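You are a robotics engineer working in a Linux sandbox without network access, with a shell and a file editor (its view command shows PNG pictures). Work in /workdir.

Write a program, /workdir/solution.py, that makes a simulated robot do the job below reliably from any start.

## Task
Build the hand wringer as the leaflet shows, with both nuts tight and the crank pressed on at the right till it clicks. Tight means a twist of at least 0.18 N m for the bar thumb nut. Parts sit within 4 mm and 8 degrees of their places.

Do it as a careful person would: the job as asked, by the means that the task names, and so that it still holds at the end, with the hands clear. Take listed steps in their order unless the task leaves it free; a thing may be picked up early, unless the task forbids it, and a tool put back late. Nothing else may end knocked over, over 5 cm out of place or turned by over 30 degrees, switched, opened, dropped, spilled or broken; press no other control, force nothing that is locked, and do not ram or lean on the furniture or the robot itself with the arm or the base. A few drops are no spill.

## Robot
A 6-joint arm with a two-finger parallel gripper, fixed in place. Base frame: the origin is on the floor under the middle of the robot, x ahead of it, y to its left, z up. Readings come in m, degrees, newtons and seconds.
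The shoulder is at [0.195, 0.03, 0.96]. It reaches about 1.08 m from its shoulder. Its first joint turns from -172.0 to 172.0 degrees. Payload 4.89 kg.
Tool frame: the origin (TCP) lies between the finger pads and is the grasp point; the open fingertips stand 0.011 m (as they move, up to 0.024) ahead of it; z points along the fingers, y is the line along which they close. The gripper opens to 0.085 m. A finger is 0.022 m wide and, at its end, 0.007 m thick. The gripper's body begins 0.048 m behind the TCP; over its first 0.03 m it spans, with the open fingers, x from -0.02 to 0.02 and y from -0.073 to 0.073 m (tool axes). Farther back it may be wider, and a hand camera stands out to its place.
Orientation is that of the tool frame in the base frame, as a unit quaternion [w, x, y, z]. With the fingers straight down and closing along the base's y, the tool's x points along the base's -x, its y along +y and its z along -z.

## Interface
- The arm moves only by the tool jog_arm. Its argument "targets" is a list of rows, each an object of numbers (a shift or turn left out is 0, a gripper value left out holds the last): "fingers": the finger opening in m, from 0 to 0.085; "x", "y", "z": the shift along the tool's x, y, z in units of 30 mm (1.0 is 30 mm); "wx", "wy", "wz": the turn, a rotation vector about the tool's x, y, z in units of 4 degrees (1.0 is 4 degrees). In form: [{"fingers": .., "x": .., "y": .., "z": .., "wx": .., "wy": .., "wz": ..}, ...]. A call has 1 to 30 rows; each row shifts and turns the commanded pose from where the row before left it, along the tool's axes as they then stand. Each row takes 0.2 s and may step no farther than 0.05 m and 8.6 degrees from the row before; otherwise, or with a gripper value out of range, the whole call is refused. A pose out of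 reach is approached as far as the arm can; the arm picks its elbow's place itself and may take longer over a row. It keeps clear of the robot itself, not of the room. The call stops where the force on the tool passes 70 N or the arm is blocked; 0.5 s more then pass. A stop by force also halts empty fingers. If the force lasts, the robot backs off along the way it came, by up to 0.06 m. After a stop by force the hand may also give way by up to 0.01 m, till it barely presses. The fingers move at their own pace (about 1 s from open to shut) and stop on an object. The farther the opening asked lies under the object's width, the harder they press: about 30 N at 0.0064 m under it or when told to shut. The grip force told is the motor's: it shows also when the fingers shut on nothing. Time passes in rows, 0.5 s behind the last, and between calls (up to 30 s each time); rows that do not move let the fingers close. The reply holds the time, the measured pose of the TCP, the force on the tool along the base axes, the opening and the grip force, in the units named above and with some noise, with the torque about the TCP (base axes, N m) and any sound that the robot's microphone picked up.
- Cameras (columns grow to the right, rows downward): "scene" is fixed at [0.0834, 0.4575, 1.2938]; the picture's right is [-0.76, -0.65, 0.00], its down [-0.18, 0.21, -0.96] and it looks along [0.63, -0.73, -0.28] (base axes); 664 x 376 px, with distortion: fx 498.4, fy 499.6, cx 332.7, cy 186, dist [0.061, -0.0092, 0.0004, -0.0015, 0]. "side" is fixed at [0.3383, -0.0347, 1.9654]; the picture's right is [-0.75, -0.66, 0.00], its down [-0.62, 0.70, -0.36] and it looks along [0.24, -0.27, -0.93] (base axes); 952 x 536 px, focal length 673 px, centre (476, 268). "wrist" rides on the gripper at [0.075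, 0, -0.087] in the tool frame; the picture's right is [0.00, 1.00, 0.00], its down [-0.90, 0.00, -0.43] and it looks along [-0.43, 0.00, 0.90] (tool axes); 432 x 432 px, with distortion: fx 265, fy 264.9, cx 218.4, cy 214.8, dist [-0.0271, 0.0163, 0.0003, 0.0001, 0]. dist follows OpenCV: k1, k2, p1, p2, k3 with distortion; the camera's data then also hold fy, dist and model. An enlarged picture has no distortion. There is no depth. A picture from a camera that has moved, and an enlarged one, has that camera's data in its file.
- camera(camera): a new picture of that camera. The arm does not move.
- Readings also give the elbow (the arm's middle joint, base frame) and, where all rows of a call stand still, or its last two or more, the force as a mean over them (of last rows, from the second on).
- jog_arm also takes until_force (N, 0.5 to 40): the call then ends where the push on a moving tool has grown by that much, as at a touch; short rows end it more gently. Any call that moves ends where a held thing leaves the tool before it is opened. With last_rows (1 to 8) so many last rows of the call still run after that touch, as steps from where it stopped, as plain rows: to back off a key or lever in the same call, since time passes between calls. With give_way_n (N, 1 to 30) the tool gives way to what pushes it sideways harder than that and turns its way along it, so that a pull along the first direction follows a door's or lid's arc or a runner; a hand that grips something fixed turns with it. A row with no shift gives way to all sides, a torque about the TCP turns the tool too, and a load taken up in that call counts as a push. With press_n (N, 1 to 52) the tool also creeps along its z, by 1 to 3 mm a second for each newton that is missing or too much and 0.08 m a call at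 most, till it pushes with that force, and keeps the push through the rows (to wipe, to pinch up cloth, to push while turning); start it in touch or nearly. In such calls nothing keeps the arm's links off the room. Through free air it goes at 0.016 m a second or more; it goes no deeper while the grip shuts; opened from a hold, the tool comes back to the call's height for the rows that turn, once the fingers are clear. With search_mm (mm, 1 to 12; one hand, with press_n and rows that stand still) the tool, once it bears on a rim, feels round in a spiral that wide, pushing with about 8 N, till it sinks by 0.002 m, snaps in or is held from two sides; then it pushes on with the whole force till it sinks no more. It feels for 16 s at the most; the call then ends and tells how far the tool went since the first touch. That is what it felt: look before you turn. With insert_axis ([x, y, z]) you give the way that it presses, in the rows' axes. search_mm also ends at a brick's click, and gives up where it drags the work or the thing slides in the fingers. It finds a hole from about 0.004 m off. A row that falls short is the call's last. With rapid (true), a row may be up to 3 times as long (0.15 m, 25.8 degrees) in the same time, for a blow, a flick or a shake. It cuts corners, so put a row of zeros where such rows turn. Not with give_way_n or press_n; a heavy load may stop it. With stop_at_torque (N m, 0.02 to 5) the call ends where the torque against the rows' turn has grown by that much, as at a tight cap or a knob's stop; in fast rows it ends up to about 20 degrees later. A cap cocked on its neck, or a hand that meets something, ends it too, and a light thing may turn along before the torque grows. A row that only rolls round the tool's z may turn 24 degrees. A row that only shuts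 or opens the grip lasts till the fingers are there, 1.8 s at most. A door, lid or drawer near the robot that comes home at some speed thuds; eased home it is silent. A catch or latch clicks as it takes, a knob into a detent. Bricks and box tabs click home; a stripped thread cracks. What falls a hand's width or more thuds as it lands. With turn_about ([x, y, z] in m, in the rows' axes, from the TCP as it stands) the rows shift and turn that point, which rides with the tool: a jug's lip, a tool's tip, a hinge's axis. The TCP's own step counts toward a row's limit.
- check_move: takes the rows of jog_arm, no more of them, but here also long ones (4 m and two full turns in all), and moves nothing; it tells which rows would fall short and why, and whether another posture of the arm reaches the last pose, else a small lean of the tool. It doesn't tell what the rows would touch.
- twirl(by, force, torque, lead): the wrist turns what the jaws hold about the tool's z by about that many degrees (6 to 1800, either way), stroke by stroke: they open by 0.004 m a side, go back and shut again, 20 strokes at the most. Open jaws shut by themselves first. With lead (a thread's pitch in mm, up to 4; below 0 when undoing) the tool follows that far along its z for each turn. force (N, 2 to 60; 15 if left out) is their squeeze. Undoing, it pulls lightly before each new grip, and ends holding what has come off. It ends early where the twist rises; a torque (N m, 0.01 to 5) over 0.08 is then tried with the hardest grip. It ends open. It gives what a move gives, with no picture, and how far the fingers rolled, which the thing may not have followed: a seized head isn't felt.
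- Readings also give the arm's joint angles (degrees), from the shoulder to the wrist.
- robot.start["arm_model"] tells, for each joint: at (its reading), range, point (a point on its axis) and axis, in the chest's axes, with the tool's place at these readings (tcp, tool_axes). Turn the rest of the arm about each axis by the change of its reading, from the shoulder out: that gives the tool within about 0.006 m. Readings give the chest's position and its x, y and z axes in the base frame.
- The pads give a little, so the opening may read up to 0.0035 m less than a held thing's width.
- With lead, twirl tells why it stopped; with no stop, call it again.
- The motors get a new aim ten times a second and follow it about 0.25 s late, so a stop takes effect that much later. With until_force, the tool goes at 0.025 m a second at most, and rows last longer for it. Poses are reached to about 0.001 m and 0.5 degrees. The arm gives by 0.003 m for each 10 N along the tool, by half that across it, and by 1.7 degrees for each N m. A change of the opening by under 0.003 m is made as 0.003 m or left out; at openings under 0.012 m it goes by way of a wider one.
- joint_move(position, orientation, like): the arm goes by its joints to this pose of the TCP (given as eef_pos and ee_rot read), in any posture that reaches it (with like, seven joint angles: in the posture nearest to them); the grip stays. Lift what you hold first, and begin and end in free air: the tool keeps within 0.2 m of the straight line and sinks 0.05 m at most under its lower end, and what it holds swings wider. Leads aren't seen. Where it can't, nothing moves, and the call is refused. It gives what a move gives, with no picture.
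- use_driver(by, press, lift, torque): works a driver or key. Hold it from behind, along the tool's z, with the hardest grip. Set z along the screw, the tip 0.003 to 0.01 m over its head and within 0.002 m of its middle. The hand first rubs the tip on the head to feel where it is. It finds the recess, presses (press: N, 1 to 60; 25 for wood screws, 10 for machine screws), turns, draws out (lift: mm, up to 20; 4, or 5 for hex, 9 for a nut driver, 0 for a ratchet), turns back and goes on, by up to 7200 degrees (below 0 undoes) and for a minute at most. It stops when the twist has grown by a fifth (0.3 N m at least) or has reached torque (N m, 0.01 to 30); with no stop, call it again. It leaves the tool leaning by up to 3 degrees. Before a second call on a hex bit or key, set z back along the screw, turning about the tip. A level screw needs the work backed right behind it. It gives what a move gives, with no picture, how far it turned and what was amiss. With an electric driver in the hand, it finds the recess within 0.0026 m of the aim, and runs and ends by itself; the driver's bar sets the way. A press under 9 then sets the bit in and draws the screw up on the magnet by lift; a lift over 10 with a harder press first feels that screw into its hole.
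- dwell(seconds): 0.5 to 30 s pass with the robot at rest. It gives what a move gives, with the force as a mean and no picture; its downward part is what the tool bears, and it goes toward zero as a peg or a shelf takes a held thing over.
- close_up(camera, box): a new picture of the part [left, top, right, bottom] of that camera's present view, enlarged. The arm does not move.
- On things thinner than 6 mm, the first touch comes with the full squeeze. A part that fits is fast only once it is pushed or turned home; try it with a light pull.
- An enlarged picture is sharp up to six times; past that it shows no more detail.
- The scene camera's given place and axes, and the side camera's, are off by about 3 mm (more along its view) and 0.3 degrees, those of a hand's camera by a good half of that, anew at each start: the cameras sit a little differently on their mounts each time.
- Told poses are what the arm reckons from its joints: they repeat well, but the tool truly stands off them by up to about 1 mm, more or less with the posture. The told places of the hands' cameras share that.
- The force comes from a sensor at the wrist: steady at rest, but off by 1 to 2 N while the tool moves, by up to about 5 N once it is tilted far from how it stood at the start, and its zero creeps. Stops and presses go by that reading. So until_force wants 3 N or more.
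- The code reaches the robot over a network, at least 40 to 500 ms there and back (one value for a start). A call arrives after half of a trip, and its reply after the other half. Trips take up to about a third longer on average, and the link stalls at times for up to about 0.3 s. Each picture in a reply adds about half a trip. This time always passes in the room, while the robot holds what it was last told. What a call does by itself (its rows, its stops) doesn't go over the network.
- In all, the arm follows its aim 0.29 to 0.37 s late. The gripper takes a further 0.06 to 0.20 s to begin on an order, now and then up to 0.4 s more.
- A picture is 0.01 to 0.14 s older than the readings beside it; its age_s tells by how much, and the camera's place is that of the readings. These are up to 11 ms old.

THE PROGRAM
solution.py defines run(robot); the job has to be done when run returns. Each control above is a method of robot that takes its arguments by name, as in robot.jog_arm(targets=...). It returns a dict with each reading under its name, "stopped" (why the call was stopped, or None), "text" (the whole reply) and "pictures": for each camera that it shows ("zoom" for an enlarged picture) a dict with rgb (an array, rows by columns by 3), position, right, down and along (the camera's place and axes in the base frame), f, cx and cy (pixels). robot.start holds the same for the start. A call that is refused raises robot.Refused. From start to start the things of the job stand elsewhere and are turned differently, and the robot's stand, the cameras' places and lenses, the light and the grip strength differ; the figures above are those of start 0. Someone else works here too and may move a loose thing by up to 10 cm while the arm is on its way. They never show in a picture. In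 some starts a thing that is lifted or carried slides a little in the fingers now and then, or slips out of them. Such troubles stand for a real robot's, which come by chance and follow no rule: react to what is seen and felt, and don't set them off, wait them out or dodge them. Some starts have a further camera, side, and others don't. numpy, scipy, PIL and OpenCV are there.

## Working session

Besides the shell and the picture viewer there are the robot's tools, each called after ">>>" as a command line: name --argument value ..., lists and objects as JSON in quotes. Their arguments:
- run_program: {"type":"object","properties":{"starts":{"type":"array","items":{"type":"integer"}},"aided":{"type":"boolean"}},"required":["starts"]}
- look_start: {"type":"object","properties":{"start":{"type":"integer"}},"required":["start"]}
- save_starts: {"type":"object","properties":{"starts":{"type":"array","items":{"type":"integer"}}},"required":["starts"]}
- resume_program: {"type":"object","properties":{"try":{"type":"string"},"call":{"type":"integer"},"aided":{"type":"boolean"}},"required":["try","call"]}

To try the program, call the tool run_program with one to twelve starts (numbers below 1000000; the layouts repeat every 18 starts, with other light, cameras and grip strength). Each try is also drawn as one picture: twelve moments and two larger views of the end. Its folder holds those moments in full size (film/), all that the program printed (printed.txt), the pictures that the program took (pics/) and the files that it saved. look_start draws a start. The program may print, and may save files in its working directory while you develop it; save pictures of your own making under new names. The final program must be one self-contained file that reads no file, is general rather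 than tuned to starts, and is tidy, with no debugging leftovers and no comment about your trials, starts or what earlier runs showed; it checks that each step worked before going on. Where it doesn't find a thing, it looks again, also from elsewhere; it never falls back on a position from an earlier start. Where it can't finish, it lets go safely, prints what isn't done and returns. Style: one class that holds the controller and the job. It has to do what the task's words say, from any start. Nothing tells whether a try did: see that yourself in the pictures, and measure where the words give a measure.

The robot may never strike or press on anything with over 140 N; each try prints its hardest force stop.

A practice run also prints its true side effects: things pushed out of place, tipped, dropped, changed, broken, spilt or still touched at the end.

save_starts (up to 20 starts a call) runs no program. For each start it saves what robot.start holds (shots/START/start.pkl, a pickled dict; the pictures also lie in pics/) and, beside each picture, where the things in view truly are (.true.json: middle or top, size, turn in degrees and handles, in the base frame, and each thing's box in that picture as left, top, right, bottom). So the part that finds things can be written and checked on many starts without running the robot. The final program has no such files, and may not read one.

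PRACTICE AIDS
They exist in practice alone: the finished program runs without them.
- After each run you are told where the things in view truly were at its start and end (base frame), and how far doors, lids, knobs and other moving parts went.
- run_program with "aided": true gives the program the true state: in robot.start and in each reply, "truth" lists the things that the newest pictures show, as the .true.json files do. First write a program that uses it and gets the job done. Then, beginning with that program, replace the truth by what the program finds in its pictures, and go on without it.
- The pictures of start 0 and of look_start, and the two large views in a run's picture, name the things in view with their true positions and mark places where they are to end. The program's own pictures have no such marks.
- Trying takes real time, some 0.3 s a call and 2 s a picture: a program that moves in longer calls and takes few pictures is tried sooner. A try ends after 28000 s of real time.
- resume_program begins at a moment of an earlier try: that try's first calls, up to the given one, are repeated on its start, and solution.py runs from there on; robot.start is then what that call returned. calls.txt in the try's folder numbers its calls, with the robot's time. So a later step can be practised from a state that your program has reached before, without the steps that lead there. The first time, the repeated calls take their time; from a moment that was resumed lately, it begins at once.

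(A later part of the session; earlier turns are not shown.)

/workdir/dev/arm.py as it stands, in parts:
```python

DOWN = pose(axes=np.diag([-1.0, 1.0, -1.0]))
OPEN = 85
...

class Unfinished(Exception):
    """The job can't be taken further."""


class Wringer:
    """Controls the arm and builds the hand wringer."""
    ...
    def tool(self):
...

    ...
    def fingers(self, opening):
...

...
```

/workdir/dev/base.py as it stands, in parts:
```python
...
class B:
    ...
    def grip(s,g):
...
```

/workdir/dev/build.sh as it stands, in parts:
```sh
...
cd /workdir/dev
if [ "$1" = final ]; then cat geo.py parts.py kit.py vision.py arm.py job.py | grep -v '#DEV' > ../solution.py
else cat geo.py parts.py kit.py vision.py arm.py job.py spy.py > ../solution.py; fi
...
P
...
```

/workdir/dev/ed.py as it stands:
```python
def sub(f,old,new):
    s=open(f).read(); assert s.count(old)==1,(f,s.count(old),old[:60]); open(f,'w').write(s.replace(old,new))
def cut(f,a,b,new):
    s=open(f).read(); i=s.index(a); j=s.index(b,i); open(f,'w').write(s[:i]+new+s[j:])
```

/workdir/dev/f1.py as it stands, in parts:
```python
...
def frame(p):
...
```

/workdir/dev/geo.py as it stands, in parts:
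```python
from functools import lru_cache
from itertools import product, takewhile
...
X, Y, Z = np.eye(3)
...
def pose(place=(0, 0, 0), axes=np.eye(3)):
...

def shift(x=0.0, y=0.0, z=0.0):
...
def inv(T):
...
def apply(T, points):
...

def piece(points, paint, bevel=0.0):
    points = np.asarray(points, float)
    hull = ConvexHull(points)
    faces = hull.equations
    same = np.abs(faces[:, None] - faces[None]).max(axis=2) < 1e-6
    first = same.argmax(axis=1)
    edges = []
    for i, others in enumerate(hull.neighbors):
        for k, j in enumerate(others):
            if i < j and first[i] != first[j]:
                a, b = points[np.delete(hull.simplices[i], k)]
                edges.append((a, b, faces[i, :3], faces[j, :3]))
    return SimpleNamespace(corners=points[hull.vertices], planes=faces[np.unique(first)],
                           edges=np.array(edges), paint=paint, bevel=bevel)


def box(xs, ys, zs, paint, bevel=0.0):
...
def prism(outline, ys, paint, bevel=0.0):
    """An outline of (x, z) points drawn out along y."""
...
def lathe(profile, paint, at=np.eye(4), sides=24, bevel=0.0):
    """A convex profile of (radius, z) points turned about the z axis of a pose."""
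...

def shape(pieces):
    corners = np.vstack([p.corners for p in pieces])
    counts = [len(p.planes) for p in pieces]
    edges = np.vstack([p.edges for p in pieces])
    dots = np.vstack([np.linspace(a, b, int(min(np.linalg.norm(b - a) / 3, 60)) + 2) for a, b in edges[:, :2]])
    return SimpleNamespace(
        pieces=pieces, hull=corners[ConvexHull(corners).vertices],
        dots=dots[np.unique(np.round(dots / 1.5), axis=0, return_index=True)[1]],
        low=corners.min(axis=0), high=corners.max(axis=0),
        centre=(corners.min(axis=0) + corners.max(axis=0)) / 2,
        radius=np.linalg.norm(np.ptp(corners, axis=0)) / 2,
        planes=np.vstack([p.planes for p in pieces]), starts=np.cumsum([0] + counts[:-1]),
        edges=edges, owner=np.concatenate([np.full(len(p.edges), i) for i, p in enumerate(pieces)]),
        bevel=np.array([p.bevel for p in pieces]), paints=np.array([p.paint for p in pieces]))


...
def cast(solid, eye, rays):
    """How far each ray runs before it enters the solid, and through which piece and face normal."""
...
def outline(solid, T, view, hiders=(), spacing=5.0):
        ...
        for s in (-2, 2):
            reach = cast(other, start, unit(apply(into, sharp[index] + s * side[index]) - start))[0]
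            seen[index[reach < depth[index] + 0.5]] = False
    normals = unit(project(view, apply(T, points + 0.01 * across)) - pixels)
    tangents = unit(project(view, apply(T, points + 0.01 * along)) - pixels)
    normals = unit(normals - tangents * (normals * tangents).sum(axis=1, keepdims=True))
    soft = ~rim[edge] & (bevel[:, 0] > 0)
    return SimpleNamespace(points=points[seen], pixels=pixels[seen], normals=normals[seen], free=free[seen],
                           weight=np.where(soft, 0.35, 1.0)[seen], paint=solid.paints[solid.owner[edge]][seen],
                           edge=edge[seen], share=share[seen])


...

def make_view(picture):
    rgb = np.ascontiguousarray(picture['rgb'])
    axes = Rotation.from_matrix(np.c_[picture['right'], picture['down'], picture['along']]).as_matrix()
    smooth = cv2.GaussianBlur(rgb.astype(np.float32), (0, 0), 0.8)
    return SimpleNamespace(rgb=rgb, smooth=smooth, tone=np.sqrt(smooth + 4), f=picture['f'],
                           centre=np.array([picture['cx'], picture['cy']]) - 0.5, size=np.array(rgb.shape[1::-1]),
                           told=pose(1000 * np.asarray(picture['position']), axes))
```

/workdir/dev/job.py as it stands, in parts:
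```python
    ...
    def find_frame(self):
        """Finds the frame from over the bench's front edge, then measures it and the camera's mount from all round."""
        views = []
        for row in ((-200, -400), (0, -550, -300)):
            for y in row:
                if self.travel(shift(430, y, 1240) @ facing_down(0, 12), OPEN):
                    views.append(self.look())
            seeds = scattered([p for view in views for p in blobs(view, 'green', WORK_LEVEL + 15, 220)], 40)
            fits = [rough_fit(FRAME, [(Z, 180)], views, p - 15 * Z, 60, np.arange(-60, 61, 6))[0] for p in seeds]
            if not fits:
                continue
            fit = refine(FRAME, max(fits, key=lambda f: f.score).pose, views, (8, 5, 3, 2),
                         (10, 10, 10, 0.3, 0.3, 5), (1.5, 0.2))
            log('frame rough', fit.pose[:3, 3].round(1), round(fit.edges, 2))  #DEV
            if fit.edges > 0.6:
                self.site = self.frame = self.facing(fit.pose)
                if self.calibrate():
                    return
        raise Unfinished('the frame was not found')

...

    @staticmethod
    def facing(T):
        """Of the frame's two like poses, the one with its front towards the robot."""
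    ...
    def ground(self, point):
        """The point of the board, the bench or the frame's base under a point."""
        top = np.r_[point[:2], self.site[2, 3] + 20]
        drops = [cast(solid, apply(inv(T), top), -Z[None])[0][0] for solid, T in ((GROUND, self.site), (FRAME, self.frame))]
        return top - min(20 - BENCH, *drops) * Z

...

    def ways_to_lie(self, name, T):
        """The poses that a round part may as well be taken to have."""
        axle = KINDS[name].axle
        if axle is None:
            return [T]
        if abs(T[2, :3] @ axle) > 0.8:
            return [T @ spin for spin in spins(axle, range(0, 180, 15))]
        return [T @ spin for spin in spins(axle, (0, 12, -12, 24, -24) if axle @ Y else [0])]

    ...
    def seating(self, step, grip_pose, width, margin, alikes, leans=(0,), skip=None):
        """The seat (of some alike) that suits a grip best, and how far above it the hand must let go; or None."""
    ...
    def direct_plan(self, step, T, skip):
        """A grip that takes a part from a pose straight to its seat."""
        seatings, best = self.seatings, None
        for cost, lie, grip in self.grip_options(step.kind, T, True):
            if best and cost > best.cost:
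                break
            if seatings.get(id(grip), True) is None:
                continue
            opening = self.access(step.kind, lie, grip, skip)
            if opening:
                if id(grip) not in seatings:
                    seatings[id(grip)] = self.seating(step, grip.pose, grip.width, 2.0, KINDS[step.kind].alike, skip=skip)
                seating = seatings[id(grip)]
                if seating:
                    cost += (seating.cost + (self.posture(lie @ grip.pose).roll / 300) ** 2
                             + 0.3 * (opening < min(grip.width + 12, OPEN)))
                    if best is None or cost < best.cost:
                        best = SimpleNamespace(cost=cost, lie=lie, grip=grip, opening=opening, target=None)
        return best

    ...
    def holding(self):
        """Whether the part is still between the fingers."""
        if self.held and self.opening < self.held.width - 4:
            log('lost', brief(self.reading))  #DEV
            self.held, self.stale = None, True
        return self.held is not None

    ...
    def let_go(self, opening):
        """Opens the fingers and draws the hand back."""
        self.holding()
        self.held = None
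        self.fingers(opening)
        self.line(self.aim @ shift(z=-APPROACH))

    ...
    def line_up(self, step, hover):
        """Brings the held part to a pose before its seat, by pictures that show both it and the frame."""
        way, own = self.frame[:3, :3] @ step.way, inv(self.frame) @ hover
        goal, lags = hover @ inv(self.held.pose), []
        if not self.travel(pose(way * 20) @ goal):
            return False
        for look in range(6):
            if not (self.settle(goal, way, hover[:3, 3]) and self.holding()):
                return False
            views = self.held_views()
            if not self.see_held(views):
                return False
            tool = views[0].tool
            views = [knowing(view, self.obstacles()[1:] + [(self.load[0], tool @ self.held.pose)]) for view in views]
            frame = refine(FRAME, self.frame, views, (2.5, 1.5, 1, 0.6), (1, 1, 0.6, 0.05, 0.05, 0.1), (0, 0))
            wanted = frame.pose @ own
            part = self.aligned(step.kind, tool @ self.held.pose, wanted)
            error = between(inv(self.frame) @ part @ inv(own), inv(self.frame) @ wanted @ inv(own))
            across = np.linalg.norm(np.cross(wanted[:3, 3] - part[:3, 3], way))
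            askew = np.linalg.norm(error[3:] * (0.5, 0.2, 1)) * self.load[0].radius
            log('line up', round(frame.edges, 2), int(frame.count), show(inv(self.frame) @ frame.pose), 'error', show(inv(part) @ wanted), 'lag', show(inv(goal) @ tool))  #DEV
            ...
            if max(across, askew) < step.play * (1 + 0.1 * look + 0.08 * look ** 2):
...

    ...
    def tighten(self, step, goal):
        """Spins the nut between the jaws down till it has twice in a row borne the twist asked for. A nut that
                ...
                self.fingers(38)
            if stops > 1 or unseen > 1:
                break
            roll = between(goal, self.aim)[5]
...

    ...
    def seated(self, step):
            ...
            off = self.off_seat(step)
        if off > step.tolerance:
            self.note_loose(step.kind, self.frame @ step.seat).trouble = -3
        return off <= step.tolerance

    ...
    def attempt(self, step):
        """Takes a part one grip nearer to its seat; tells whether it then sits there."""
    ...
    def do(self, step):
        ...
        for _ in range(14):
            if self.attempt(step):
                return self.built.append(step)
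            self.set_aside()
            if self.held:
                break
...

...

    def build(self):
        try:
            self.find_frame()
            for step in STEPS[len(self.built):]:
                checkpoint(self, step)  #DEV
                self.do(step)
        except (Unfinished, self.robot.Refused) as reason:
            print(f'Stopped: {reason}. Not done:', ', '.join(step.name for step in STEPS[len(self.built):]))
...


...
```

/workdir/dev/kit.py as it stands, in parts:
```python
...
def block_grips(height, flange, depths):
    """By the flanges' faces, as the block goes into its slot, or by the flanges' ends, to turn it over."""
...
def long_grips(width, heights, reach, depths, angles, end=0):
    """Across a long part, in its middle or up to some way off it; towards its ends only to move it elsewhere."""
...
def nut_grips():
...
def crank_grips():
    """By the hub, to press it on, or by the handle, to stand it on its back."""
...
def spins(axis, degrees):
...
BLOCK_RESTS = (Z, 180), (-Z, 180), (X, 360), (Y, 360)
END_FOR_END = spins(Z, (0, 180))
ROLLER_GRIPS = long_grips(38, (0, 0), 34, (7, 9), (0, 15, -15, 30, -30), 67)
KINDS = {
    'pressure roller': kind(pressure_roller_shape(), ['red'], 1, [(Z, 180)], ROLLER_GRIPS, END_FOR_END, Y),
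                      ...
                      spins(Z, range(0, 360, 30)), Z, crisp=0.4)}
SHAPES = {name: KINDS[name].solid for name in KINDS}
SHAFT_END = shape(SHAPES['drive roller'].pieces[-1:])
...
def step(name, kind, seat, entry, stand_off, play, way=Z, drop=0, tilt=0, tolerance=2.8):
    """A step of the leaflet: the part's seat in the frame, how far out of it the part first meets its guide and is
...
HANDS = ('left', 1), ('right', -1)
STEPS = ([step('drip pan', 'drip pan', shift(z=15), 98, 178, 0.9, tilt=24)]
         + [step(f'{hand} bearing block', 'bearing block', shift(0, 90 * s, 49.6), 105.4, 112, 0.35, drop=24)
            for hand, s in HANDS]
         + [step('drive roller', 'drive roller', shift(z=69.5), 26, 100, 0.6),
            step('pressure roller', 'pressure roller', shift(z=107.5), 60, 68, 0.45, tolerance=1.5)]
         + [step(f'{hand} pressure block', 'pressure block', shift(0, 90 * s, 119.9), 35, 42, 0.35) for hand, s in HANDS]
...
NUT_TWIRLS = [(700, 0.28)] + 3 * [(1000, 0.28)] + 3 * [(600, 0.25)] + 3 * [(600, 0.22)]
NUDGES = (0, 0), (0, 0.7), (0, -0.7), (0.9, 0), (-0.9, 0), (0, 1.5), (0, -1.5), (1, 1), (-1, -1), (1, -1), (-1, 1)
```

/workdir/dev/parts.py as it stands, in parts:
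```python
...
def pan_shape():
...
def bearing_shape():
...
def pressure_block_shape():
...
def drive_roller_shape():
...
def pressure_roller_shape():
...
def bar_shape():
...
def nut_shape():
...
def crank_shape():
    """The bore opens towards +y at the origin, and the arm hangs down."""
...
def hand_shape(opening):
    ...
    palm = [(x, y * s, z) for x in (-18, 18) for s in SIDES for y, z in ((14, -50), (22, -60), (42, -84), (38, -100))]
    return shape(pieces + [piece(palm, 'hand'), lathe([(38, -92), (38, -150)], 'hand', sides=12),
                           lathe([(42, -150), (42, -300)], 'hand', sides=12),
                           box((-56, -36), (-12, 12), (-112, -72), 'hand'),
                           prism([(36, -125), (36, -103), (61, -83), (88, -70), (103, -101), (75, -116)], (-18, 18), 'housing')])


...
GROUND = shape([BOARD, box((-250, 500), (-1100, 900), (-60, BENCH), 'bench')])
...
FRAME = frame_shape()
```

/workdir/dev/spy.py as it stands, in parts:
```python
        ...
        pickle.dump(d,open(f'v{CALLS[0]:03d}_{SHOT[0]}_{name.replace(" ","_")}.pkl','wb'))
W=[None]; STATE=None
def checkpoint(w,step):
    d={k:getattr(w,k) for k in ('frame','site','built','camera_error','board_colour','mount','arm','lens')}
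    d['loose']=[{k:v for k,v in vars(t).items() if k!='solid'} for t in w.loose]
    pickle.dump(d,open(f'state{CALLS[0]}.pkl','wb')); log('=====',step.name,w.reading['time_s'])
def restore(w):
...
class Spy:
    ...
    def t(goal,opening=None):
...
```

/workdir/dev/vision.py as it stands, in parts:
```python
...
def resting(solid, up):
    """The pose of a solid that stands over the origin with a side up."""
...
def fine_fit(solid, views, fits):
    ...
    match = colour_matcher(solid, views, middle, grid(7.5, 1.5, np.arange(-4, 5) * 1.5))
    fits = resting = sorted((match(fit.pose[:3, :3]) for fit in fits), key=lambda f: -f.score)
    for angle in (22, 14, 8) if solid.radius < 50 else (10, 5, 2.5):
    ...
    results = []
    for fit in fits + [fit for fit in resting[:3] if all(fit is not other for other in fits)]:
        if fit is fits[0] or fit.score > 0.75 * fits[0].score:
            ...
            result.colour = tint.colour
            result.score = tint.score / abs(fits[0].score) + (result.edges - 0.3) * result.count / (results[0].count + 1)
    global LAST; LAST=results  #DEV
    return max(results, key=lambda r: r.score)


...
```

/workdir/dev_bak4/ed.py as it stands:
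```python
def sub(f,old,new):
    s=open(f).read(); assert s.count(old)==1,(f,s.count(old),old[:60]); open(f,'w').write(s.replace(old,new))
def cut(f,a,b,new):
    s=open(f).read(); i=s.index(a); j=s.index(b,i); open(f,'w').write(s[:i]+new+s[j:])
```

```bash
cd /workdir; grep -h "crank search" runs/029_start{54,60}/log.txt | grep -o "heard[^|]*"; cd dev; export OMP_NUM_THREADS=1; python - <<'E'
from ed import *
import re
sub('geo.py','from functools import lru_cache','''"""Builds the hand wringer in the leaflet's order.

The hand camera finds the frame and the loose parts by fitting models of their shapes to its pictures. Each part is
gripped (and first set down another way up where that is needed), lined up with its seat by sight, fitted by touch
and then inspected from several sides. A part that was moved, has slipped or doesn't sit right is looked for and
taken anew. Lengths are in millimetres.
"""
from functools import lru_cache''')
sub('geo.py','''paint=solid.paints[solid.owner[edge]][seen],
                           edge=edge[seen], share=share[seen])''','''paint=solid.paints[solid.owner[edge]][seen])''')
sub('geo.py','''def make_view(picture):
''','''def make_view(picture):
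    """A picture, smoothed, with its lens and the camera's pose as the robot tells it."""
''')
sub('geo.py','SimpleNamespace(rgb=rgb, smooth=smooth,','SimpleNamespace(smooth=smooth,')
sub('geo.py','''def piece(points, paint, bevel=0.0):
''','''def piece(points, paint, bevel=0.0):
    """The convex hull of some points, with its faces' planes and its edges."""
''')
sub('geo.py','''def shape(pieces):
''','''def shape(pieces):
    """A solid of convex pieces, with dots along its edges to measure gaps by."""
''')
sub('spy.py','W=[None]; STATE=None','''W=[None]; STATE=None
_mv=make_view
def make_view(p):
    v=_mv(p); v.rgb=np.ascontiguousarray(p['rgb']); return v''')
sub('parts.py','''    return shape(pieces + [piece(palm, 'hand'), lathe([(38, -92), (38, -150)], 'hand', sides=12),
                           lathe([(42, -150), (42, -300)], 'hand', sides=12),
                           box((-56, -36), (-12, 12), (-112, -72), 'hand'),
                           prism([(36, -125), (36, -103), (61, -83), (88, -70), (103, -101), (75, -116)], (-18, 18), 'housing')])''',
'''    camera = [(36, -125), (36, -103), (61, -83), (88, -70), (103, -101), (75, -116)]
    return shape(pieces + [piece(palm, 'hand'), lathe([(38, -92), (38, -150)], 'hand', sides=12),
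                           lathe([(42, -150), (42, -300)], 'hand', sides=12),
                           box((-56, -36), (-12, 12), (-112, -72), 'hand'), prism(camera, (-18, 18), 'housing')])''')
s=open('kit.py').read()
s=re.sub(r'(?<![\w.])kind\(','make_kind(',s); s=re.sub(r'(?<![\w.])step\(','make_step(',s)
open('kit.py','w').write(s)
cut('kit.py',"KINDS = {","SHAPES =",'''BAR_GRIPS = long_grips(16, (11, 24), 45, (-4, -2, 0, 2, 5), (0, 10, -10, 20, -20, 30, -30, 40, -40))
PAN_GRIPS = long_grips(80, (1, 17), 56, (-3, -1, 1, 3), (0, 10, -10, 15, -15, 20, -20))
KINDS = {
    'pressure roller': make_kind(pressure_roller_shape(), ['red'], 1, [(Z, 180)], ROLLER_GRIPS, END_FOR_END, Y),
    'drive roller': make_kind(drive_roller_shape(), ['cream'], 1, [(Z, 360)], ROLLER_GRIPS, axle=Y),
    'top bar': make_kind(bar_shape(), ['green'], 1, [(Z, 180)], BAR_GRIPS, END_FOR_END),
    'drip pan': make_kind(pan_shape(), ['steel'], 1, [(Z, 180)], PAN_GRIPS, END_FOR_END, crisp=0.45),
    'crank': make_kind(crank_shape(), ['red'], 1, [(X, 360), (-X, 360), (-Y, 360), ((0, 1, -0.6), 360)], crank_grips(),
                       ready=-Y, wobble=(1.2, 0, 0, 0, 4, 0)),
    'pressure block': make_kind(pressure_block_shape(), ['yellow', 'black'], 2, BLOCK_RESTS,
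                                block_grips(21.9, 21.9, range(-3, 10, 2)), END_FOR_END),
    'bearing block': make_kind(bearing_shape(), ['wood'], 2, BLOCK_RESTS, block_grips(26.8, 13.7, range(-3, 12, 2)),
                               END_FOR_END),
    'thumb nut': make_kind(nut_shape(), ['brass'], 2, [(Z, 1), (-Z, 1), (X, 360)], nut_grips(),
                           spins(Z, range(0, 360, 30)), Z, crisp=0.4)}
''')
cut('kit.py',"STEPS = (","NUDGES =",'''STEPS = [
    make_step('drip pan', 'drip pan', shift(z=15), 98, 178, 0.9, tilt=24),
    *(make_step(f'{hand} bearing block', 'bearing block', shift(0, 90 * s, 49.6), 105.4, 112, 0.35, drop=24)
      for hand, s in HANDS),
    make_step('drive roller', 'drive roller', shift(z=69.5), 26, 100, 0.6),
    make_step('pressure roller', 'pressure roller', shift(z=107.5), 60, 68, 0.45, tolerance=1.5),
    *(make_step(f'{hand} pressure block', 'pressure block', shift(0, 90 * s, 119.9), 35, 42, 0.35)
      for hand, s in HANDS),
    make_step('top bar', 'top bar', shift(z=155), 21.4, 30, 0.45),
    *(make_step(f'{hand} thumb nut', 'thumb nut', shift(-23 * s, 90 * s, 172.6), 10.6, 33, 0.35) for hand, s in HANDS),
    make_step('crank', 'crank', shift(0, -109.5, 69.5), 18.3, 30, 0.3, -Y)]
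# The degrees and the torque (N m) of each twirl of a nut; the job needs 0.18 N m.
NUT_TWIRLS = [(700, 0.28)] + 3 * [(1000, 0.28)] + 3 * [(600, 0.25)] + 3 * [(600, 0.22)]
# The places, round the one that the camera gave, at which a part is lowered till it goes in.
''')
sub('vision.py','fits = resting = sorted(','fits = untilted = sorted(')
sub('vision.py','for fit in resting[:3]','for fit in untilted[:3]')
sub('vision.py','''            result.score = tint.score / abs(fits[0].score) + (result.edges - 0.3) * result.count / (results[0].count + 1)
    global LAST; LAST=results  #DEV
''','''            result.score = (tint.score / abs(fits[0].score)
                            + (result.edges - 0.3) * result.count / (results[0].count + 1))
''')
sub('arm.py','''class Unfinished(Exception):
    """The job can't be taken further."""


''','')
sub('arm.py','''DOWN = pose(''','''# ---------------------------------------------------------------- the robot and the job

DOWN = pose(''')
s=open('job.py').read().replace('raise Unfinished(','raise RuntimeError(').replace('except (Unfinished, self','except (RuntimeError, ValueError, self'); open('job.py','w').write(s)
sub('job.py','''            for step in STEPS[len(self.built):]:
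''','''            for step in STEPS:
                if any(step is done for done in self.built): continue  #DEV
''')
sub('job.py','''            self.held, self.stale = None, True
''','''            print(f'The {self.held.kind} has slipped out of the fingers.')
            self.held, self.stale = None, True
''')
sub('job.py','''        if off > step.tolerance:
''','''        if off > step.tolerance:
            print(f"The {step.name} isn't in its seat.")
''')
sub('job.py','''            if stops > 1 or unseen > 1:
''','''            if unseen > 1 and not stops:
                print(f"The {step.name} isn't on its stud.")
            if stops > 1 or unseen > 1:
''')
sub('job.py','''            wanted = frame.pose @ own
''','''            if frame.count > 60 and frame.edges < 0.35:
                return False
            wanted = frame.pose @ own
''')
sub('job.py','''        self.held = None
        return self.tighten(step, goal)
''','''        self.held = None
        return self.tighten(step, pose(np.r_[self.tool[:2, 3], goal[2, 3]], goal[:3, :3]))
''')
sub('job.py','''                    seatings[id(grip)] = self.seating(step, grip.pose, grip.width, 2.0, KINDS[step.kind].alike, skip=skip)''',
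'''                    seatings[id(grip)] = self.seating(step, grip.pose, grip.width, 2, KINDS[step.kind].alike, skip=skip)''')
sub('job.py','''        drops = [cast(solid, apply(inv(T), top), -Z[None])[0][0] for solid, T in ((GROUND, self.site), (FRAME, self.frame))]''',
'''        drops = [cast(solid, apply(inv(T), top), -Z[None])[0][0]
                 for solid, T in ((GROUND, self.site), (FRAME, self.frame))]''')
sub('job.py','''            if self.attempt(step):
                return self.built.append(step)
''','''            if self.attempt(step):
                self.built.append(step)
                return
''')
sub('job.py','''    def build(self):
''','''    def build(self):
        """Does the leaflet's steps in their order, and tells what is left where one of them fails."""
''')
E
./build.sh final; awk 'length>120{print FILENAME": "FNR": "length}' ../solution.py; grep -n -E "\b(log|show|keep_views|brief|checkpoint|Spy|restore|pickle|open)\(" ../solution.py; wc ../solution.py
python - <<'E'
import ast,collections,re
src=open('/workdir/solution.py').read(); t=ast.parse(src)
names=collections.Counter(re.findall(r'\w+',src))
defs=[n.name for n in ast.walk(t) if isinstance(n,(ast.FunctionDef,ast.ClassDef))]
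print('unused defs',[d for d in defs if names[d]<2])
for n in t.body:
    if isinstance(n,(ast.Import,ast.ImportFrom)):
        for a in n.names:
            if names[a.asname or a.name]<2: print('unused import',a.name)
    if isinstance(n,ast.Assign):
        for x in ast.walk(n.targets[0]):
            if isinstance(x,ast.Name) and names[x.id]<2: print('unused const',x.id)
for f in ast.walk(t):
    if isinstance(f,ast.FunctionDef):
        st={x.id for x in ast.walk(f) if isinstance(x,ast.Name) and isinstance(x.ctx,ast.Store)}|{a.arg for a in f.args.args}
        ld={x.id for x in ast.walk(f) if isinstance(x,ast.Name) and isinstance(x.ctx,ast.Load)}
        u=st-ld-{'_'}
        if u: print(f.name,u)
attrs={x.attr for x in ast.walk(t) if isinstance(x,ast.Attribute) and isinstance(x.ctx,ast.Load)}
kw={k.arg for c in ast.walk(t) if isinstance(c,ast.Call) and getattr(c.func,'id','')=='SimpleNamespace' for k in c.keywords if k.arg}|{x.attr for x in ast.walk(t) if isinstance(x,ast.Attribute) and isinstance(x.ctx,ast.Store)}
print('unused attrs',kw-attrs)
E
tail -22 ../solution.py
```

```text
heard: snap 
heard: snap 
ok 1.6 {'pressure roller': 260, 'drive roller': 260, 'top bar': 756, 'drip pan': 616, 'crank': 5536, 'pressure block': 3772, 'bearing block': 3764, 'thumb nut': 3960}
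368:        grip.cost -= np.log(grip.hold / firmest + 1e-9)
471:# Each paint from shade to highlight as log(red / green), log(blue / green) and log(green), all relative
489:    logs = np.log((small_picture + 6) / (np.float32(board_colour) + 6))
503:        fits.append(-4 * np.log1p(nearest / np.float32(6 * scatter ** 2)) - np.float32(1.5 * np.log(scatter)))
 1899 12363 99849 ../solution.py
unused defs ['run', '__init__']
ways_to_lie {'self'}
unused attrs set()
        self.set_aside()
        if self.held:
            self.line(lifted(self.aim, self.site[2, 3] - self.aim[2, 3]), 10, until_force=4)
            self.let_go(self.held.width + 10)
        if self.site is not None:
            self.unreached = []
            self.travel(self.site @ shift(-120, -120, 300) @ DOWN, OPEN)

    def build(self):
        """Does the leaflet's steps in their order, and tells what is left where one of them fails."""
        try:
            self.find_frame()
            for step in STEPS:
                self.do(step)
        except (RuntimeError, ValueError, self.robot.Refused) as reason:
            print(f'Stopped: {reason}. Not done:', ', '.join(step.name for step in STEPS[len(self.built):]))
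        self.withdraw()


def run(robot):
    wringer = Wringer(robot)
    wringer.build()
```

```bash
cd /workdir/dev; export OMP_NUM_THREADS=1; python - <<'E'
from ed import *
sub('job.py','''    def ways_to_lie(self, name, T):''','''    @staticmethod
    def ways_to_lie(name, T):''')
s=open('job.py').read(); i=s.index('def run(robot):'); open('job.py','w').write(s[:i]+'def run(robot):\n    Wringer(robot).build()\n')
open('spy.py','a').write('''
def run(robot):
    w=Wringer(Spy(robot)); restore(w); w.build(); print('built',len(w.built))
''')
E
./build.sh
```

```text
ok 1.5 {'pressure roller': 260, 'drive roller': 260, 'top bar': 756, 'drip pan': 616, 'crank': 5536, 'pressure block': 3772, 'bearing block': 3764, 'thumb nut': 3960}
```

>>> run_program --starts '[110,116,117,118,120,121,122,112]'

```text
start 110: the program ran to its end; ended at 1353 s after 657 calls; force stops 0; side effects: none; picture: runs/030_start110/film.png
truly, at the start (base frame, m): drip pan middle [0.358, -0.307, 0.901], turned 86.0 degrees; bearing block middle [0.35, -0.146, 0.905], turned 156.0 degrees; pressure block middle [0.443, -0.178, 0.909], turned 64.0 degrees; bearing block middle [0.46, -0.225, 0.905], turned -87.0 degrees; pressure block middle [0.6, -0.09, 0.909], turned -5.0 degrees; drive roller middle [0.49, 0.07, 0.915], turned -90.0 degrees; pressure roller middle [0.49, -0.01, 0.915], turned -90.0 degrees; top bar middle [0.524, -0.686, 0.904], turned -175.0 degrees; bar thumb nut middle [0.472, -0.552, 0.899], turned -170.0 degrees; bar thumb nut middle [0.631, -0.561, 0.899], turned 107.0 degrees; wringer crank middle [0.454, -0.484, 0.903], turned 15.0 degrees; hand wringer leaflet middle [0.75, -0.07, 1.013], turned -90.0 degrees
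truly, at the end (base frame, m): drip pan middle [0.55, -0.25, 0.916], turned 90.0 degrees; bearing block middle [0.55, -0.34, 0.955], turned 90.0 degrees; pressure block middle [0.55, -0.34, 1.028], turned 90.0 degrees; bearing block middle [0.55, -0.16, 0.955], turned -90.0 degrees; pressure block middle [0.55, -0.16, 1.028], turned 90.0 degrees; drive roller middle [0.55, -0.262, 0.962], turned 180.0 degrees; pressure roller middle [0.549, -0.251, 0.999], turned 180.0 degrees; top bar middle [0.551, -0.25, 1.06], turned 90.0 degrees; bar thumb nut middle [0.527, -0.16, 1.065], turned -133.0 degrees; bar thumb nut middle [0.573, -0.34, 1.065], turned 133.0 degrees; wringer crank middle [0.55, -0.385, 0.939], turned 178.0 degrees; wringer frame middle [0.55, -0.25, 0.98], turned -90.0 degrees; hand wringer work board middle [0.49, -0.28, 0.896], turned -90.0 degrees
truly, parts that move: counter zero key slides from 0 (shut) to 3 (open) mm: -0 at the start, -0 to -0 on the way, -0 at the end; clothes peg jaw turns from 0 (shut) to 16 (open) degrees: -0 at the start, -0 to -0 on the way, -0 at the end; token counter switch turns from 0 (shut) to 40 (open) degrees: -0 at the start, -0 to -0 on the way, -0 at the end; ticket printer switch turns from 0 (shut) to 40 (open) degrees: 40 at the start, 40 to 40 on the way, 40 at the end; print key slides from 0 (shut) to 3 (open) mm: -0 at the start, -0 to -0 on the way, -0 at the end; token counter weighing pan slides from -2 (shut) to 24 (open) mm: 0 at the start, 0 to 0 on the way, 0 at the end
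built 11

start 116: the program ran to its end; ended at 1228 s after 541 calls; force stops 0; side effects: none; picture: runs/030_start116/film.png
truly, at the start (base frame, m): drip pan middle [0.341, -0.288, 0.901], turned 121.0 degrees; bearing block middle [0.307, -0.125, 0.905], turned -160.0 degrees; pressure block middle [0.48, -0.09, 0.909], turned -95.0 degrees; bearing block middle [0.429, -0.093, 0.905], turned 140.0 degrees; pressure block middle [0.562, -0.076, 0.909], turned 145.0 degrees; drive roller middle [0.44, 0.07, 0.915], turned -90.0 degrees; pressure roller middle [0.44, -0.01, 0.915], turned -90.0 degrees; top bar middle [0.41, -0.691, 0.903], turned -155.0 degrees; bar thumb nut middle [0.442, -0.562, 0.899], turned 15.0 degrees; bar thumb nut middle [0.518, -0.581, 0.899], turned -62.0 degrees; wringer crank middle [0.304, -0.474, 0.903], turned -69.0 degrees; wringer frame middle [0.5, -0.25, 0.98], turned -90.0 degrees; hand wringer work board middle [0.44, -0.28, 0.896], turned -90.0 degrees; hand wringer leaflet middle [0.7, -0.07, 1.013], turned -90.0 degrees; order card middle [0.827, -0.266, 1.421], turned 176.0 degrees
truly, at the end (base frame, m): drip pan middle [0.5, -0.249, 0.916], turned 90.0 degrees; bearing block middle [0.501, -0.16, 0.955], turned 90.0 degrees; pressure block middle [0.5, -0.34, 1.028], turned -90.0 degrees; bearing block middle [0.5, -0.34, 0.955], turned 90.0 degrees; pressure block middle [0.5, -0.16, 1.028], turned -90.0 degrees; drive roller middle [0.501, -0.262, 0.962], turned 180.0 degrees; pressure roller middle [0.5, -0.251, 0.999], turned 180.0 degrees; top bar middle [0.5, -0.25, 1.06], turned -90.0 degrees; bar thumb nut middle [0.477, -0.16, 1.065], turned 24.0 degrees; bar thumb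 nut middle [0.523, -0.34, 1.065], turned -24.0 degrees; wringer crank middle [0.501, -0.385, 0.939], turned -7.0 degrees; wringer frame middle [0.5, -0.25, 0.98], turned -90.0 degrees; hand wringer work board middle [0.44, -0.28, 0.896], turned -90.0 degrees
truly, parts that move: clothes peg jaw turns from 0 (shut) to 16 (open) degrees: -0 at the start, -0 to -0 on the way, -0 at the end; counter zero key slides from 0 (shut) to 3 (open) mm: -0 at the start, -0 to -0 on the way, -0 at the end; token counter switch turns from 0 (shut) to 40 (open) degrees: -0 at the start, -0 to -0 on the way, -0 at the end; clothes peg jaw turns from 0 (shut) to 16 (open) degrees: -0 at the start, -0 to -0 on the way, -0 at the end; clothes peg jaw turns from 0 (shut) to 16 (open) degrees: -0 at the start, -0 to -0 on the way, -0 at the end; print key slides from 0 (shut) to 3 (open) mm: -0 at the start, -0 to -0 on the way, -0 at the end; token counter weighing pan slides from -2 (shut) to 24 (open) mm: 0 at the start, 0 to 0 on the way, 0 at the end
The thumb nut has slipped out of the fingers.
The thumb nut has slipped out of the fingers.
built 11

start 117: the program ran to its end; ended at 1093 s after 465 calls; force stops 0; side effects: none; picture: runs/030_start117/film.png
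truly, at the start (base frame, m): drip pan middle [0.387, -0.369, 0.901], turned 128.0 degrees; bearing block middle [0.358, -0.182, 0.905], turned 37.0 degrees; pressure block middle [0.53, -0.14, 0.909], turned -95.0 degrees; bearing block middle [0.478, -0.123, 0.905], turned 130.0 degrees; pressure block middle [0.592, -0.148, 0.909], turned -37.0 degrees; drive roller middle [0.49, 0.02, 0.915], turned -90.0 degrees; pressure roller middle [0.49, -0.06, 0.915], turned -90.0 degrees; top bar middle [0.454, -0.668, 0.905], turned 180.0 degrees; bar thumb nut middle [0.532, -0.605, 0.899], turned 178.0 degrees; bar thumb nut middle [0.631, -0.605, 0.899], turned 151.0 degrees; wringer crank middle [0.513, -0.54, 0.903], turned 6.0 degrees; wringer frame middle [0.55, -0.3, 0.98], turned -90.0 degrees; hand wringer work board middle [0.49, -0.33, 0.896], turned -90.0 degrees; hand wringer leaflet middle [0.75, -0.12, 1.013], turned -90.0 degrees
truly, at the end (base frame, m): drip pan middle [0.551, -0.3, 0.916], turned 90.0 degrees; bearing block middle [0.55, -0.21, 0.955], turned 90.0 degrees; pressure block middle [0.55, -0.39, 1.028], turned -90.0 degrees; bearing block middle [0.55, -0.39, 0.955], turned 90.0 degrees; pressure block middle [0.55, -0.21, 1.029], turned 90.0 degrees; drive roller middle [0.55, -0.312, 0.962], turned 180.0 degrees; pressure roller middle [0.55, -0.301, 0.999], turned -180.0 degrees; top bar middle [0.55, -0.301, 1.06], turned 90.0 degrees; bar thumb nut middle [0.527, -0.21, 1.065], turned -144.0 degrees; bar thumb nut middle [0.573, -0.39, 1.065], turned 146.0 degrees; wringer crank middle [0.55, -0.435, 0.939], turned 178.0 degrees; wringer frame middle [0.55, -0.3, 0.98], turned -90.0 degrees; hand wringer work board middle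 [0.49, -0.33, 0.896], turned -90.0 degrees
truly, parts that move: clothes peg jaw turns from 0 (shut) to 16 (open) degrees: -0 at the start, -0 to -0 on the way, -0 at the end; counter zero key slides from 0 (shut) to 3 (open) mm: -0 at the start, -0 to -0 on the way, -0 at the end; token counter switch turns from 0 (shut) to 40 (open) degrees: -0 at the start, -0 to -0 on the way, -0 at the end; token counter weighing pan slides from -2 (shut) to 24 (open) mm: 0 at the start, 0 to 0 on the way, 0 at the end; print key slides from 0 (shut) to 3 (open) mm: -0 at the start, -0 to -0 on the way, -0 at the end
built 11

start 118: the program ran to its end; ended at 1118 s after 474 calls; force stops 0; side effects: none; picture: runs/030_start118/film.png
truly, at the start (base frame, m): drip pan middle [0.409, -0.38, 0.901], turned 87.0 degrees; bearing block middle [0.392, -0.215, 0.905], turned -61.0 degrees; pressure block middle [0.58, -0.19, 0.909], turned -95.0 degrees; bearing block middle [0.522, -0.182, 0.905], turned 126.0 degrees; pressure block middle [0.65, -0.19, 0.909], turned -5.0 degrees; drive roller middle [0.54, -0.03, 0.915], turned -90.0 degrees; pressure roller middle [0.54, -0.11, 0.915], turned -90.0 degrees; top bar middle [0.464, -0.774, 0.905], turned -96.0 degrees; bar thumb nut middle [0.568, -0.613, 0.899], turned -13.0 degrees; bar thumb nut middle [0.662, -0.755, 0.899], turned -124.0 degrees; wringer crank middle [0.48, -0.555, 0.903], turned 46.0 degrees; wringer frame middle [0.6, -0.35, 0.98], turned -90.0 degrees; hand wringer work board middle [0.54, -0.38, 0.896], turned -90.0 degrees
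truly, at the end (base frame, m): drip pan middle [0.6, -0.35, 0.916], turned 90.0 degrees; bearing block middle [0.6, -0.26, 0.955], turned -90.0 degrees; pressure block middle [0.6, -0.26, 1.028], turned -90.0 degrees; bearing block middle [0.6, -0.44, 0.955], turned 90.0 degrees; pressure block middle [0.6, -0.44, 1.028], turned 90.0 degrees; drive roller middle [0.6, -0.362, 0.962], turned 180.0 degrees; pressure roller middle [0.6, -0.35, 0.999], turned 180.0 degrees; top bar middle [0.6, -0.35, 1.06], turned -90.0 degrees; bar thumb nut middle [0.577, -0.26, 1.065], turned 15.0 degrees; bar thumb nut middle [0.623, -0.44, 1.065], turned 168.0 degrees; wringer crank middle [0.6, -0.485, 0.939], turned 179.0 degrees; wringer frame middle [0.6, -0.35, 0.98], turned -90.0 degrees; hand wringer work board middle [0.54, -0.38, 0.896], turned -90.0 degrees
truly, parts that move: clothes peg jaw turns from 0 (shut) to 16 (open) degrees: -0 at the start, -0 to -0 on the way, -0 at the end; counter zero key slides from 0 (shut) to 3 (open) mm: -0 at the start, -0 to -0 on the way, -0 at the end; token counter switch turns from 0 (shut) to 40 (open) degrees: -0 at the start, -0 to -0 on the way, -0 at the end; token counter weighing pan slides from -2 (shut) to 24 (open) mm: 0 at the start, 0 to 0 on the way, 0 at the end; ticket printer switch turns from 0 (shut) to 40 (open) degrees: 40 at the start, 40 to 40 on the way, 40 at the end; print key slides from 0 (shut) to 3 (open) mm: -0 at the start, -0 to -0 on the way, -0 at the end
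built 11

start 120: the program ran to its end; ended at 1290 s after 563 calls; force stops 0; side effects: none; picture: runs/030_start120/film.png
truly, at the start (base frame, m): drip pan middle [0.445, -0.35, 0.901], turned -87.0 degrees; bearing block middle [0.41, -0.208, 0.905], turned 4.0 degrees; pressure block middle [0.58, -0.19, 0.909], turned -95.0 degrees; bearing block middle [0.485, -0.18, 0.905], turned 131.0 degrees; pressure block middle [0.719, -0.485, 0.892], turned -74.0 degrees; drive roller middle [0.54, -0.03, 0.915], turned -90.0 degrees; pressure roller middle [0.54, -0.11, 0.915], turned -90.0 degrees; top bar middle [0.499, -0.764, 0.905], turned -103.0 degrees; bar thumb nut middle [0.53, -0.629, 0.899], turned -173.0 degrees; bar thumb nut middle [0.739, -0.638, 0.887], turned 178.0 degrees; wringer crank middle [0.479, -0.541, 0.903], turned 103.0 degrees
truly, at the end (base frame, m): drip pan middle [0.6, -0.35, 0.916], turned -90.0 degrees; bearing block middle [0.6, -0.26, 0.955], turned 90.0 degrees; pressure block middle [0.6, -0.26, 1.028], turned -90.0 degrees; bearing block middle [0.6, -0.44, 0.955], turned 90.0 degrees; pressure block middle [0.6, -0.44, 1.029], turned -90.0 degrees; drive roller middle [0.6, -0.362, 0.962], turned 180.0 degrees; pressure roller middle [0.6, -0.351, 0.999], turned 180.0 degrees; top bar middle [0.6, -0.35, 1.06], turned -90.0 degrees; bar thumb nut middle [0.577, -0.26, 1.065], turned -146.0 degrees; bar thumb nut middle [0.623, -0.44, 1.065], turned -145.0 degrees; wringer crank middle [0.6, -0.485, 0.939], turned -166.0 degrees; wringer frame middle [0.6, -0.35, 0.98], turned -90.0 degrees; hand wringer work board middle [0.54, -0.38, 0.896], turned -90.0 degrees
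truly, parts that move: token counter switch turns from 0 (shut) to 40 (open) degrees: -0 at the start, -0 to -0 on the way, -0 at the end; clothes peg jaw turns from 0 (shut) to 16 (open) degrees: -0 at the start, -0 to -0 on the way, -0 at the end; counter zero key slides from 0 (shut) to 3 (open) mm: -0 at the start, -0 to -0 on the way, -0 at the end; token counter weighing pan slides from -2 (shut) to 24 (open) mm: 0 at the start, 0 to 0 on the way, 0 at the end
built 11

start 121: the program ran to its end; ended at 1044 s after 442 calls; force stops 0; side effects: none; picture: runs/030_start121/film.png
truly, at the start (base frame, m): drip pan middle [0.395, -0.3, 0.901], turned -87.0 degrees; bearing block middle [0.368, -0.436, 0.905], turned 136.0 degrees; pressure block middle [0.53, -0.14, 0.909], turned -95.0 degrees; bearing block middle [0.45, -0.14, 0.905], turned 6.0 degrees; pressure block middle [0.6, -0.14, 0.909], turned -5.0 degrees; drive roller middle [0.49, 0.02, 0.915], turned -90.0 degrees; pressure roller middle [0.49, -0.06, 0.915], turned -90.0 degrees; top bar middle [0.509, -0.705, 0.905], turned 142.0 degrees; bar thumb nut middle [0.528, -0.581, 0.899], turned 34.0 degrees; bar thumb nut middle [0.59, -0.59, 0.899], turned -90.0 degrees; wringer crank middle [0.33, -0.538, 0.9], turned -38.0 degrees; hand wringer leaflet middle [0.75, -0.12, 1.013], turned -90.0 degrees; wringer frame middle [0.55, -0.3, 0.98], turned -90.0 degrees
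truly, at the end (base frame, m): drip pan middle [0.55, -0.301, 0.916], turned -90.0 degrees; bearing block middle [0.55, -0.21, 0.955], turned 90.0 degrees; pressure block middle [0.55, -0.39, 1.028], turned -90.0 degrees; bearing block middle [0.55, -0.39, 0.955], turned 90.0 degrees; pressure block middle [0.55, -0.21, 1.028], turned 90.0 degrees; drive roller middle [0.551, -0.312, 0.962], turned 180.0 degrees; pressure roller middle [0.55, -0.3, 0.999], turned 180.0 degrees; top bar middle [0.55, -0.301, 1.06], turned 90.0 degrees; bar thumb nut middle [0.527, -0.21, 1.065], turned 50.0 degrees; bar thumb nut middle [0.573, -0.39, 1.065], turned -51.0 degrees; wringer crank middle [0.55, -0.435, 0.939], turned 177.0 degrees; wringer frame middle [0.55, -0.3, 0.98], turned -90.0 degrees; hand wringer work board middle [0.49, -0.33, 0.896], turned -90.0 degrees
truly, parts that move: counter zero key slides from 0 (shut) to 3 (open) mm: -0 at the start, -0 to -0 on the way, -0 at the end; token counter switch turns from 0 (shut) to 40 (open) degrees: -0 at the start, -0 to -0 on the way, -0 at the end; sealer time dial turns from 0 (shut) to 180 (open) degrees: 0 at the start, 0 to 0 on the way, 0 at the end; ticket printer switch turns from 0 (shut) to 40 (open) degrees: 40 at the start, 40 to 40 on the way, 40 at the end; token counter weighing pan slides from -2 (shut) to 24 (open) mm: 0 at the start, 0 to 0 on the way, 0 at the end
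built 11

start 122: the program ran to its end; ended at 1617 s after 763 calls; force stops 0; side effects: none; picture: runs/030_start122/film.png
truly, at the start (base frame, m): drip pan middle [0.345, -0.3, 0.901], turned -87.0 degrees; bearing block middle [0.309, -0.115, 0.905], turned 153.0 degrees; pressure block middle [0.451, -0.135, 0.909], turned 105.0 degrees; bearing block middle [0.4, -0.14, 0.905], turned 6.0 degrees; pressure block middle [0.557, -0.131, 0.909], turned -54.0 degrees; drive roller middle [0.44, 0.02, 0.915], turned -90.0 degrees; pressure roller middle [0.44, -0.06, 0.915], turned -90.0 degrees; top bar middle [0.423, -0.721, 0.905], turned -176.0 degrees; bar thumb nut middle [0.477, -0.628, 0.899], turned -102.0 degrees; bar thumb nut middle [0.615, -0.621, 0.887], turned 29.0 degrees; wringer crank middle [0.356, -0.512, 0.917], turned -75.0 degrees; hand wringer work board middle [0.44, -0.33, 0.896], turned -90.0 degrees
truly, at the end (base frame, m): drip pan middle [0.5, -0.3, 0.916], turned -90.0 degrees; bearing block middle [0.5, -0.21, 0.955], turned 90.0 degrees; pressure block middle [0.5, -0.39, 1.028], turned 90.0 degrees; bearing block middle [0.5, -0.39, 0.955], turned -90.0 degrees; pressure block middle [0.5, -0.21, 1.028], turned 90.0 degrees; drive roller middle [0.499, -0.312, 0.962], turned -180.0 degrees; pressure roller middle [0.501, -0.3, 0.999], turned -180.0 degrees; top bar middle [0.5, -0.3, 1.06], turned 90.0 degrees; bar thumb nut middle [0.477, -0.21, 1.065], turned -71.0 degrees; bar thumb nut middle [0.523, -0.39, 1.065], turned -8.0 degrees; wringer crank middle [0.499, -0.435, 0.939], turned -175.0 degrees; wringer frame middle [0.5, -0.3, 0.98], turned -90.0 degrees; hand wringer work board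 middle [0.44, -0.33, 0.896], turned -90.0 degrees
truly, parts that move: counter zero key slides from 0 (shut) to 3 (open) mm: -0 at the start, -0 to -0 on the way, -0 at the end; token counter switch turns from 0 (shut) to 40 (open) degrees: -0 at the start, -0 to -0 on the way, -0 at the end; moisture meter switch turns from 0 (shut) to 40 (open) degrees: -0 at the start, -0 to -0 on the way, -0 at the end; sealer time dial turns from 0 (shut) to 180 (open) degrees: 0 at the start, 0 to 0 on the way, 0 at the end; clothes peg jaw turns from 0 (shut) to 16 (open) degrees: -0 at the start, -0 to -0 on the way, -0 at the end; token counter weighing pan slides from -2 (shut) to 24 (open) mm: 0 at the start, 0 to 0 on the way, 0 at the end
The crank has slipped out of the fingers.
The crank has slipped out of the fingers.
The crank has slipped out of the fingers.
built 11

start 112: the program ran to its end; ended at 1413 s after 588 calls; force stops 0; side effects: none; picture: runs/030_start112/film.png
truly, at the start (base frame, m): drip pan middle [0.393, -0.45, 0.901], turned -135.0 degrees; bearing block middle [0.384, -0.319, 0.905], turned -142.0 degrees; pressure block middle [0.53, -0.24, 0.909], turned -95.0 degrees; bearing block middle [0.45, -0.24, 0.905], turned 6.0 degrees; pressure block middle [0.6, -0.24, 0.909], turned -5.0 degrees; drive roller middle [0.49, -0.08, 0.915], turned -90.0 degrees; pressure roller middle [0.49, -0.16, 0.915], turned -90.0 degrees; top bar middle [0.49, -0.775, 0.905], turned 0.0 degrees; bar thumb nut middle [0.51, -0.716, 0.899], turned -105.0 degrees; bar thumb nut middle [0.677, -0.663, 0.887], turned -14.0 degrees; wringer crank middle [0.361, -0.624, 0.903], turned 47.0 degrees; wringer frame middle [0.55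, -0.4, 0.98], turned -90.0 degrees; hand wringer leaflet middle [0.75, -0.22, 1.013], turned -90.0 degrees; hand wringer work board middle [0.49, -0.43, 0.896], turned -90.0 degrees; order card middle [0.845, -0.41, 1.421], turned -180.0 degrees
truly, at the end (base frame, m): drip pan middle [0.55, -0.399, 0.916], turned -90.0 degrees; bearing block middle [0.55, -0.309, 0.955], turned -90.0 degrees; pressure block middle [0.55, -0.309, 1.028], turned -90.0 degrees; bearing block middle [0.55, -0.489, 0.955], turned -90.0 degrees; pressure block middle [0.55, -0.489, 1.029], turned 90.0 degrees; drive roller middle [0.551, -0.41, 0.962], turned 180.0 degrees; pressure roller middle [0.55, -0.399, 0.999], turned 180.0 degrees; top bar middle [0.55, -0.4, 1.06], turned -90.0 degrees; bar thumb nut middle [0.527, -0.31, 1.065], turned -95.0 degrees; bar thumb nut middle [0.573, -0.49, 1.065], turned 59.0 degrees; wringer crank middle [0.55, -0.533, 0.94], turned -150.0 degrees; wringer frame middle [0.55, -0.4, 0.98], turned -90.0 degrees; hand wringer work board middle [0.49, -0.43, 0.896], turned -90.0 degrees
truly, parts that move: clothes peg jaw turns from 0 (shut) to 16 (open) degrees: -0 at the start, -0 to -0 on the way, -0 at the end; counter zero key slides from 0 (shut) to 3 (open) mm: -0 at the start, -0 to -0 on the way, -0 at the end; token counter switch turns from 0 (shut) to 40 (open) degrees: -0 at the start, -0 to -0 on the way, -0 at the end; token counter weighing pan slides from -2 (shut) to 24 (open) mm: 0 at the start, 0 to 0 on the way, 0 at the end
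The bearing block has slipped out of the fingers.
The bearing block has slipped out of the fingers.
built 11
```

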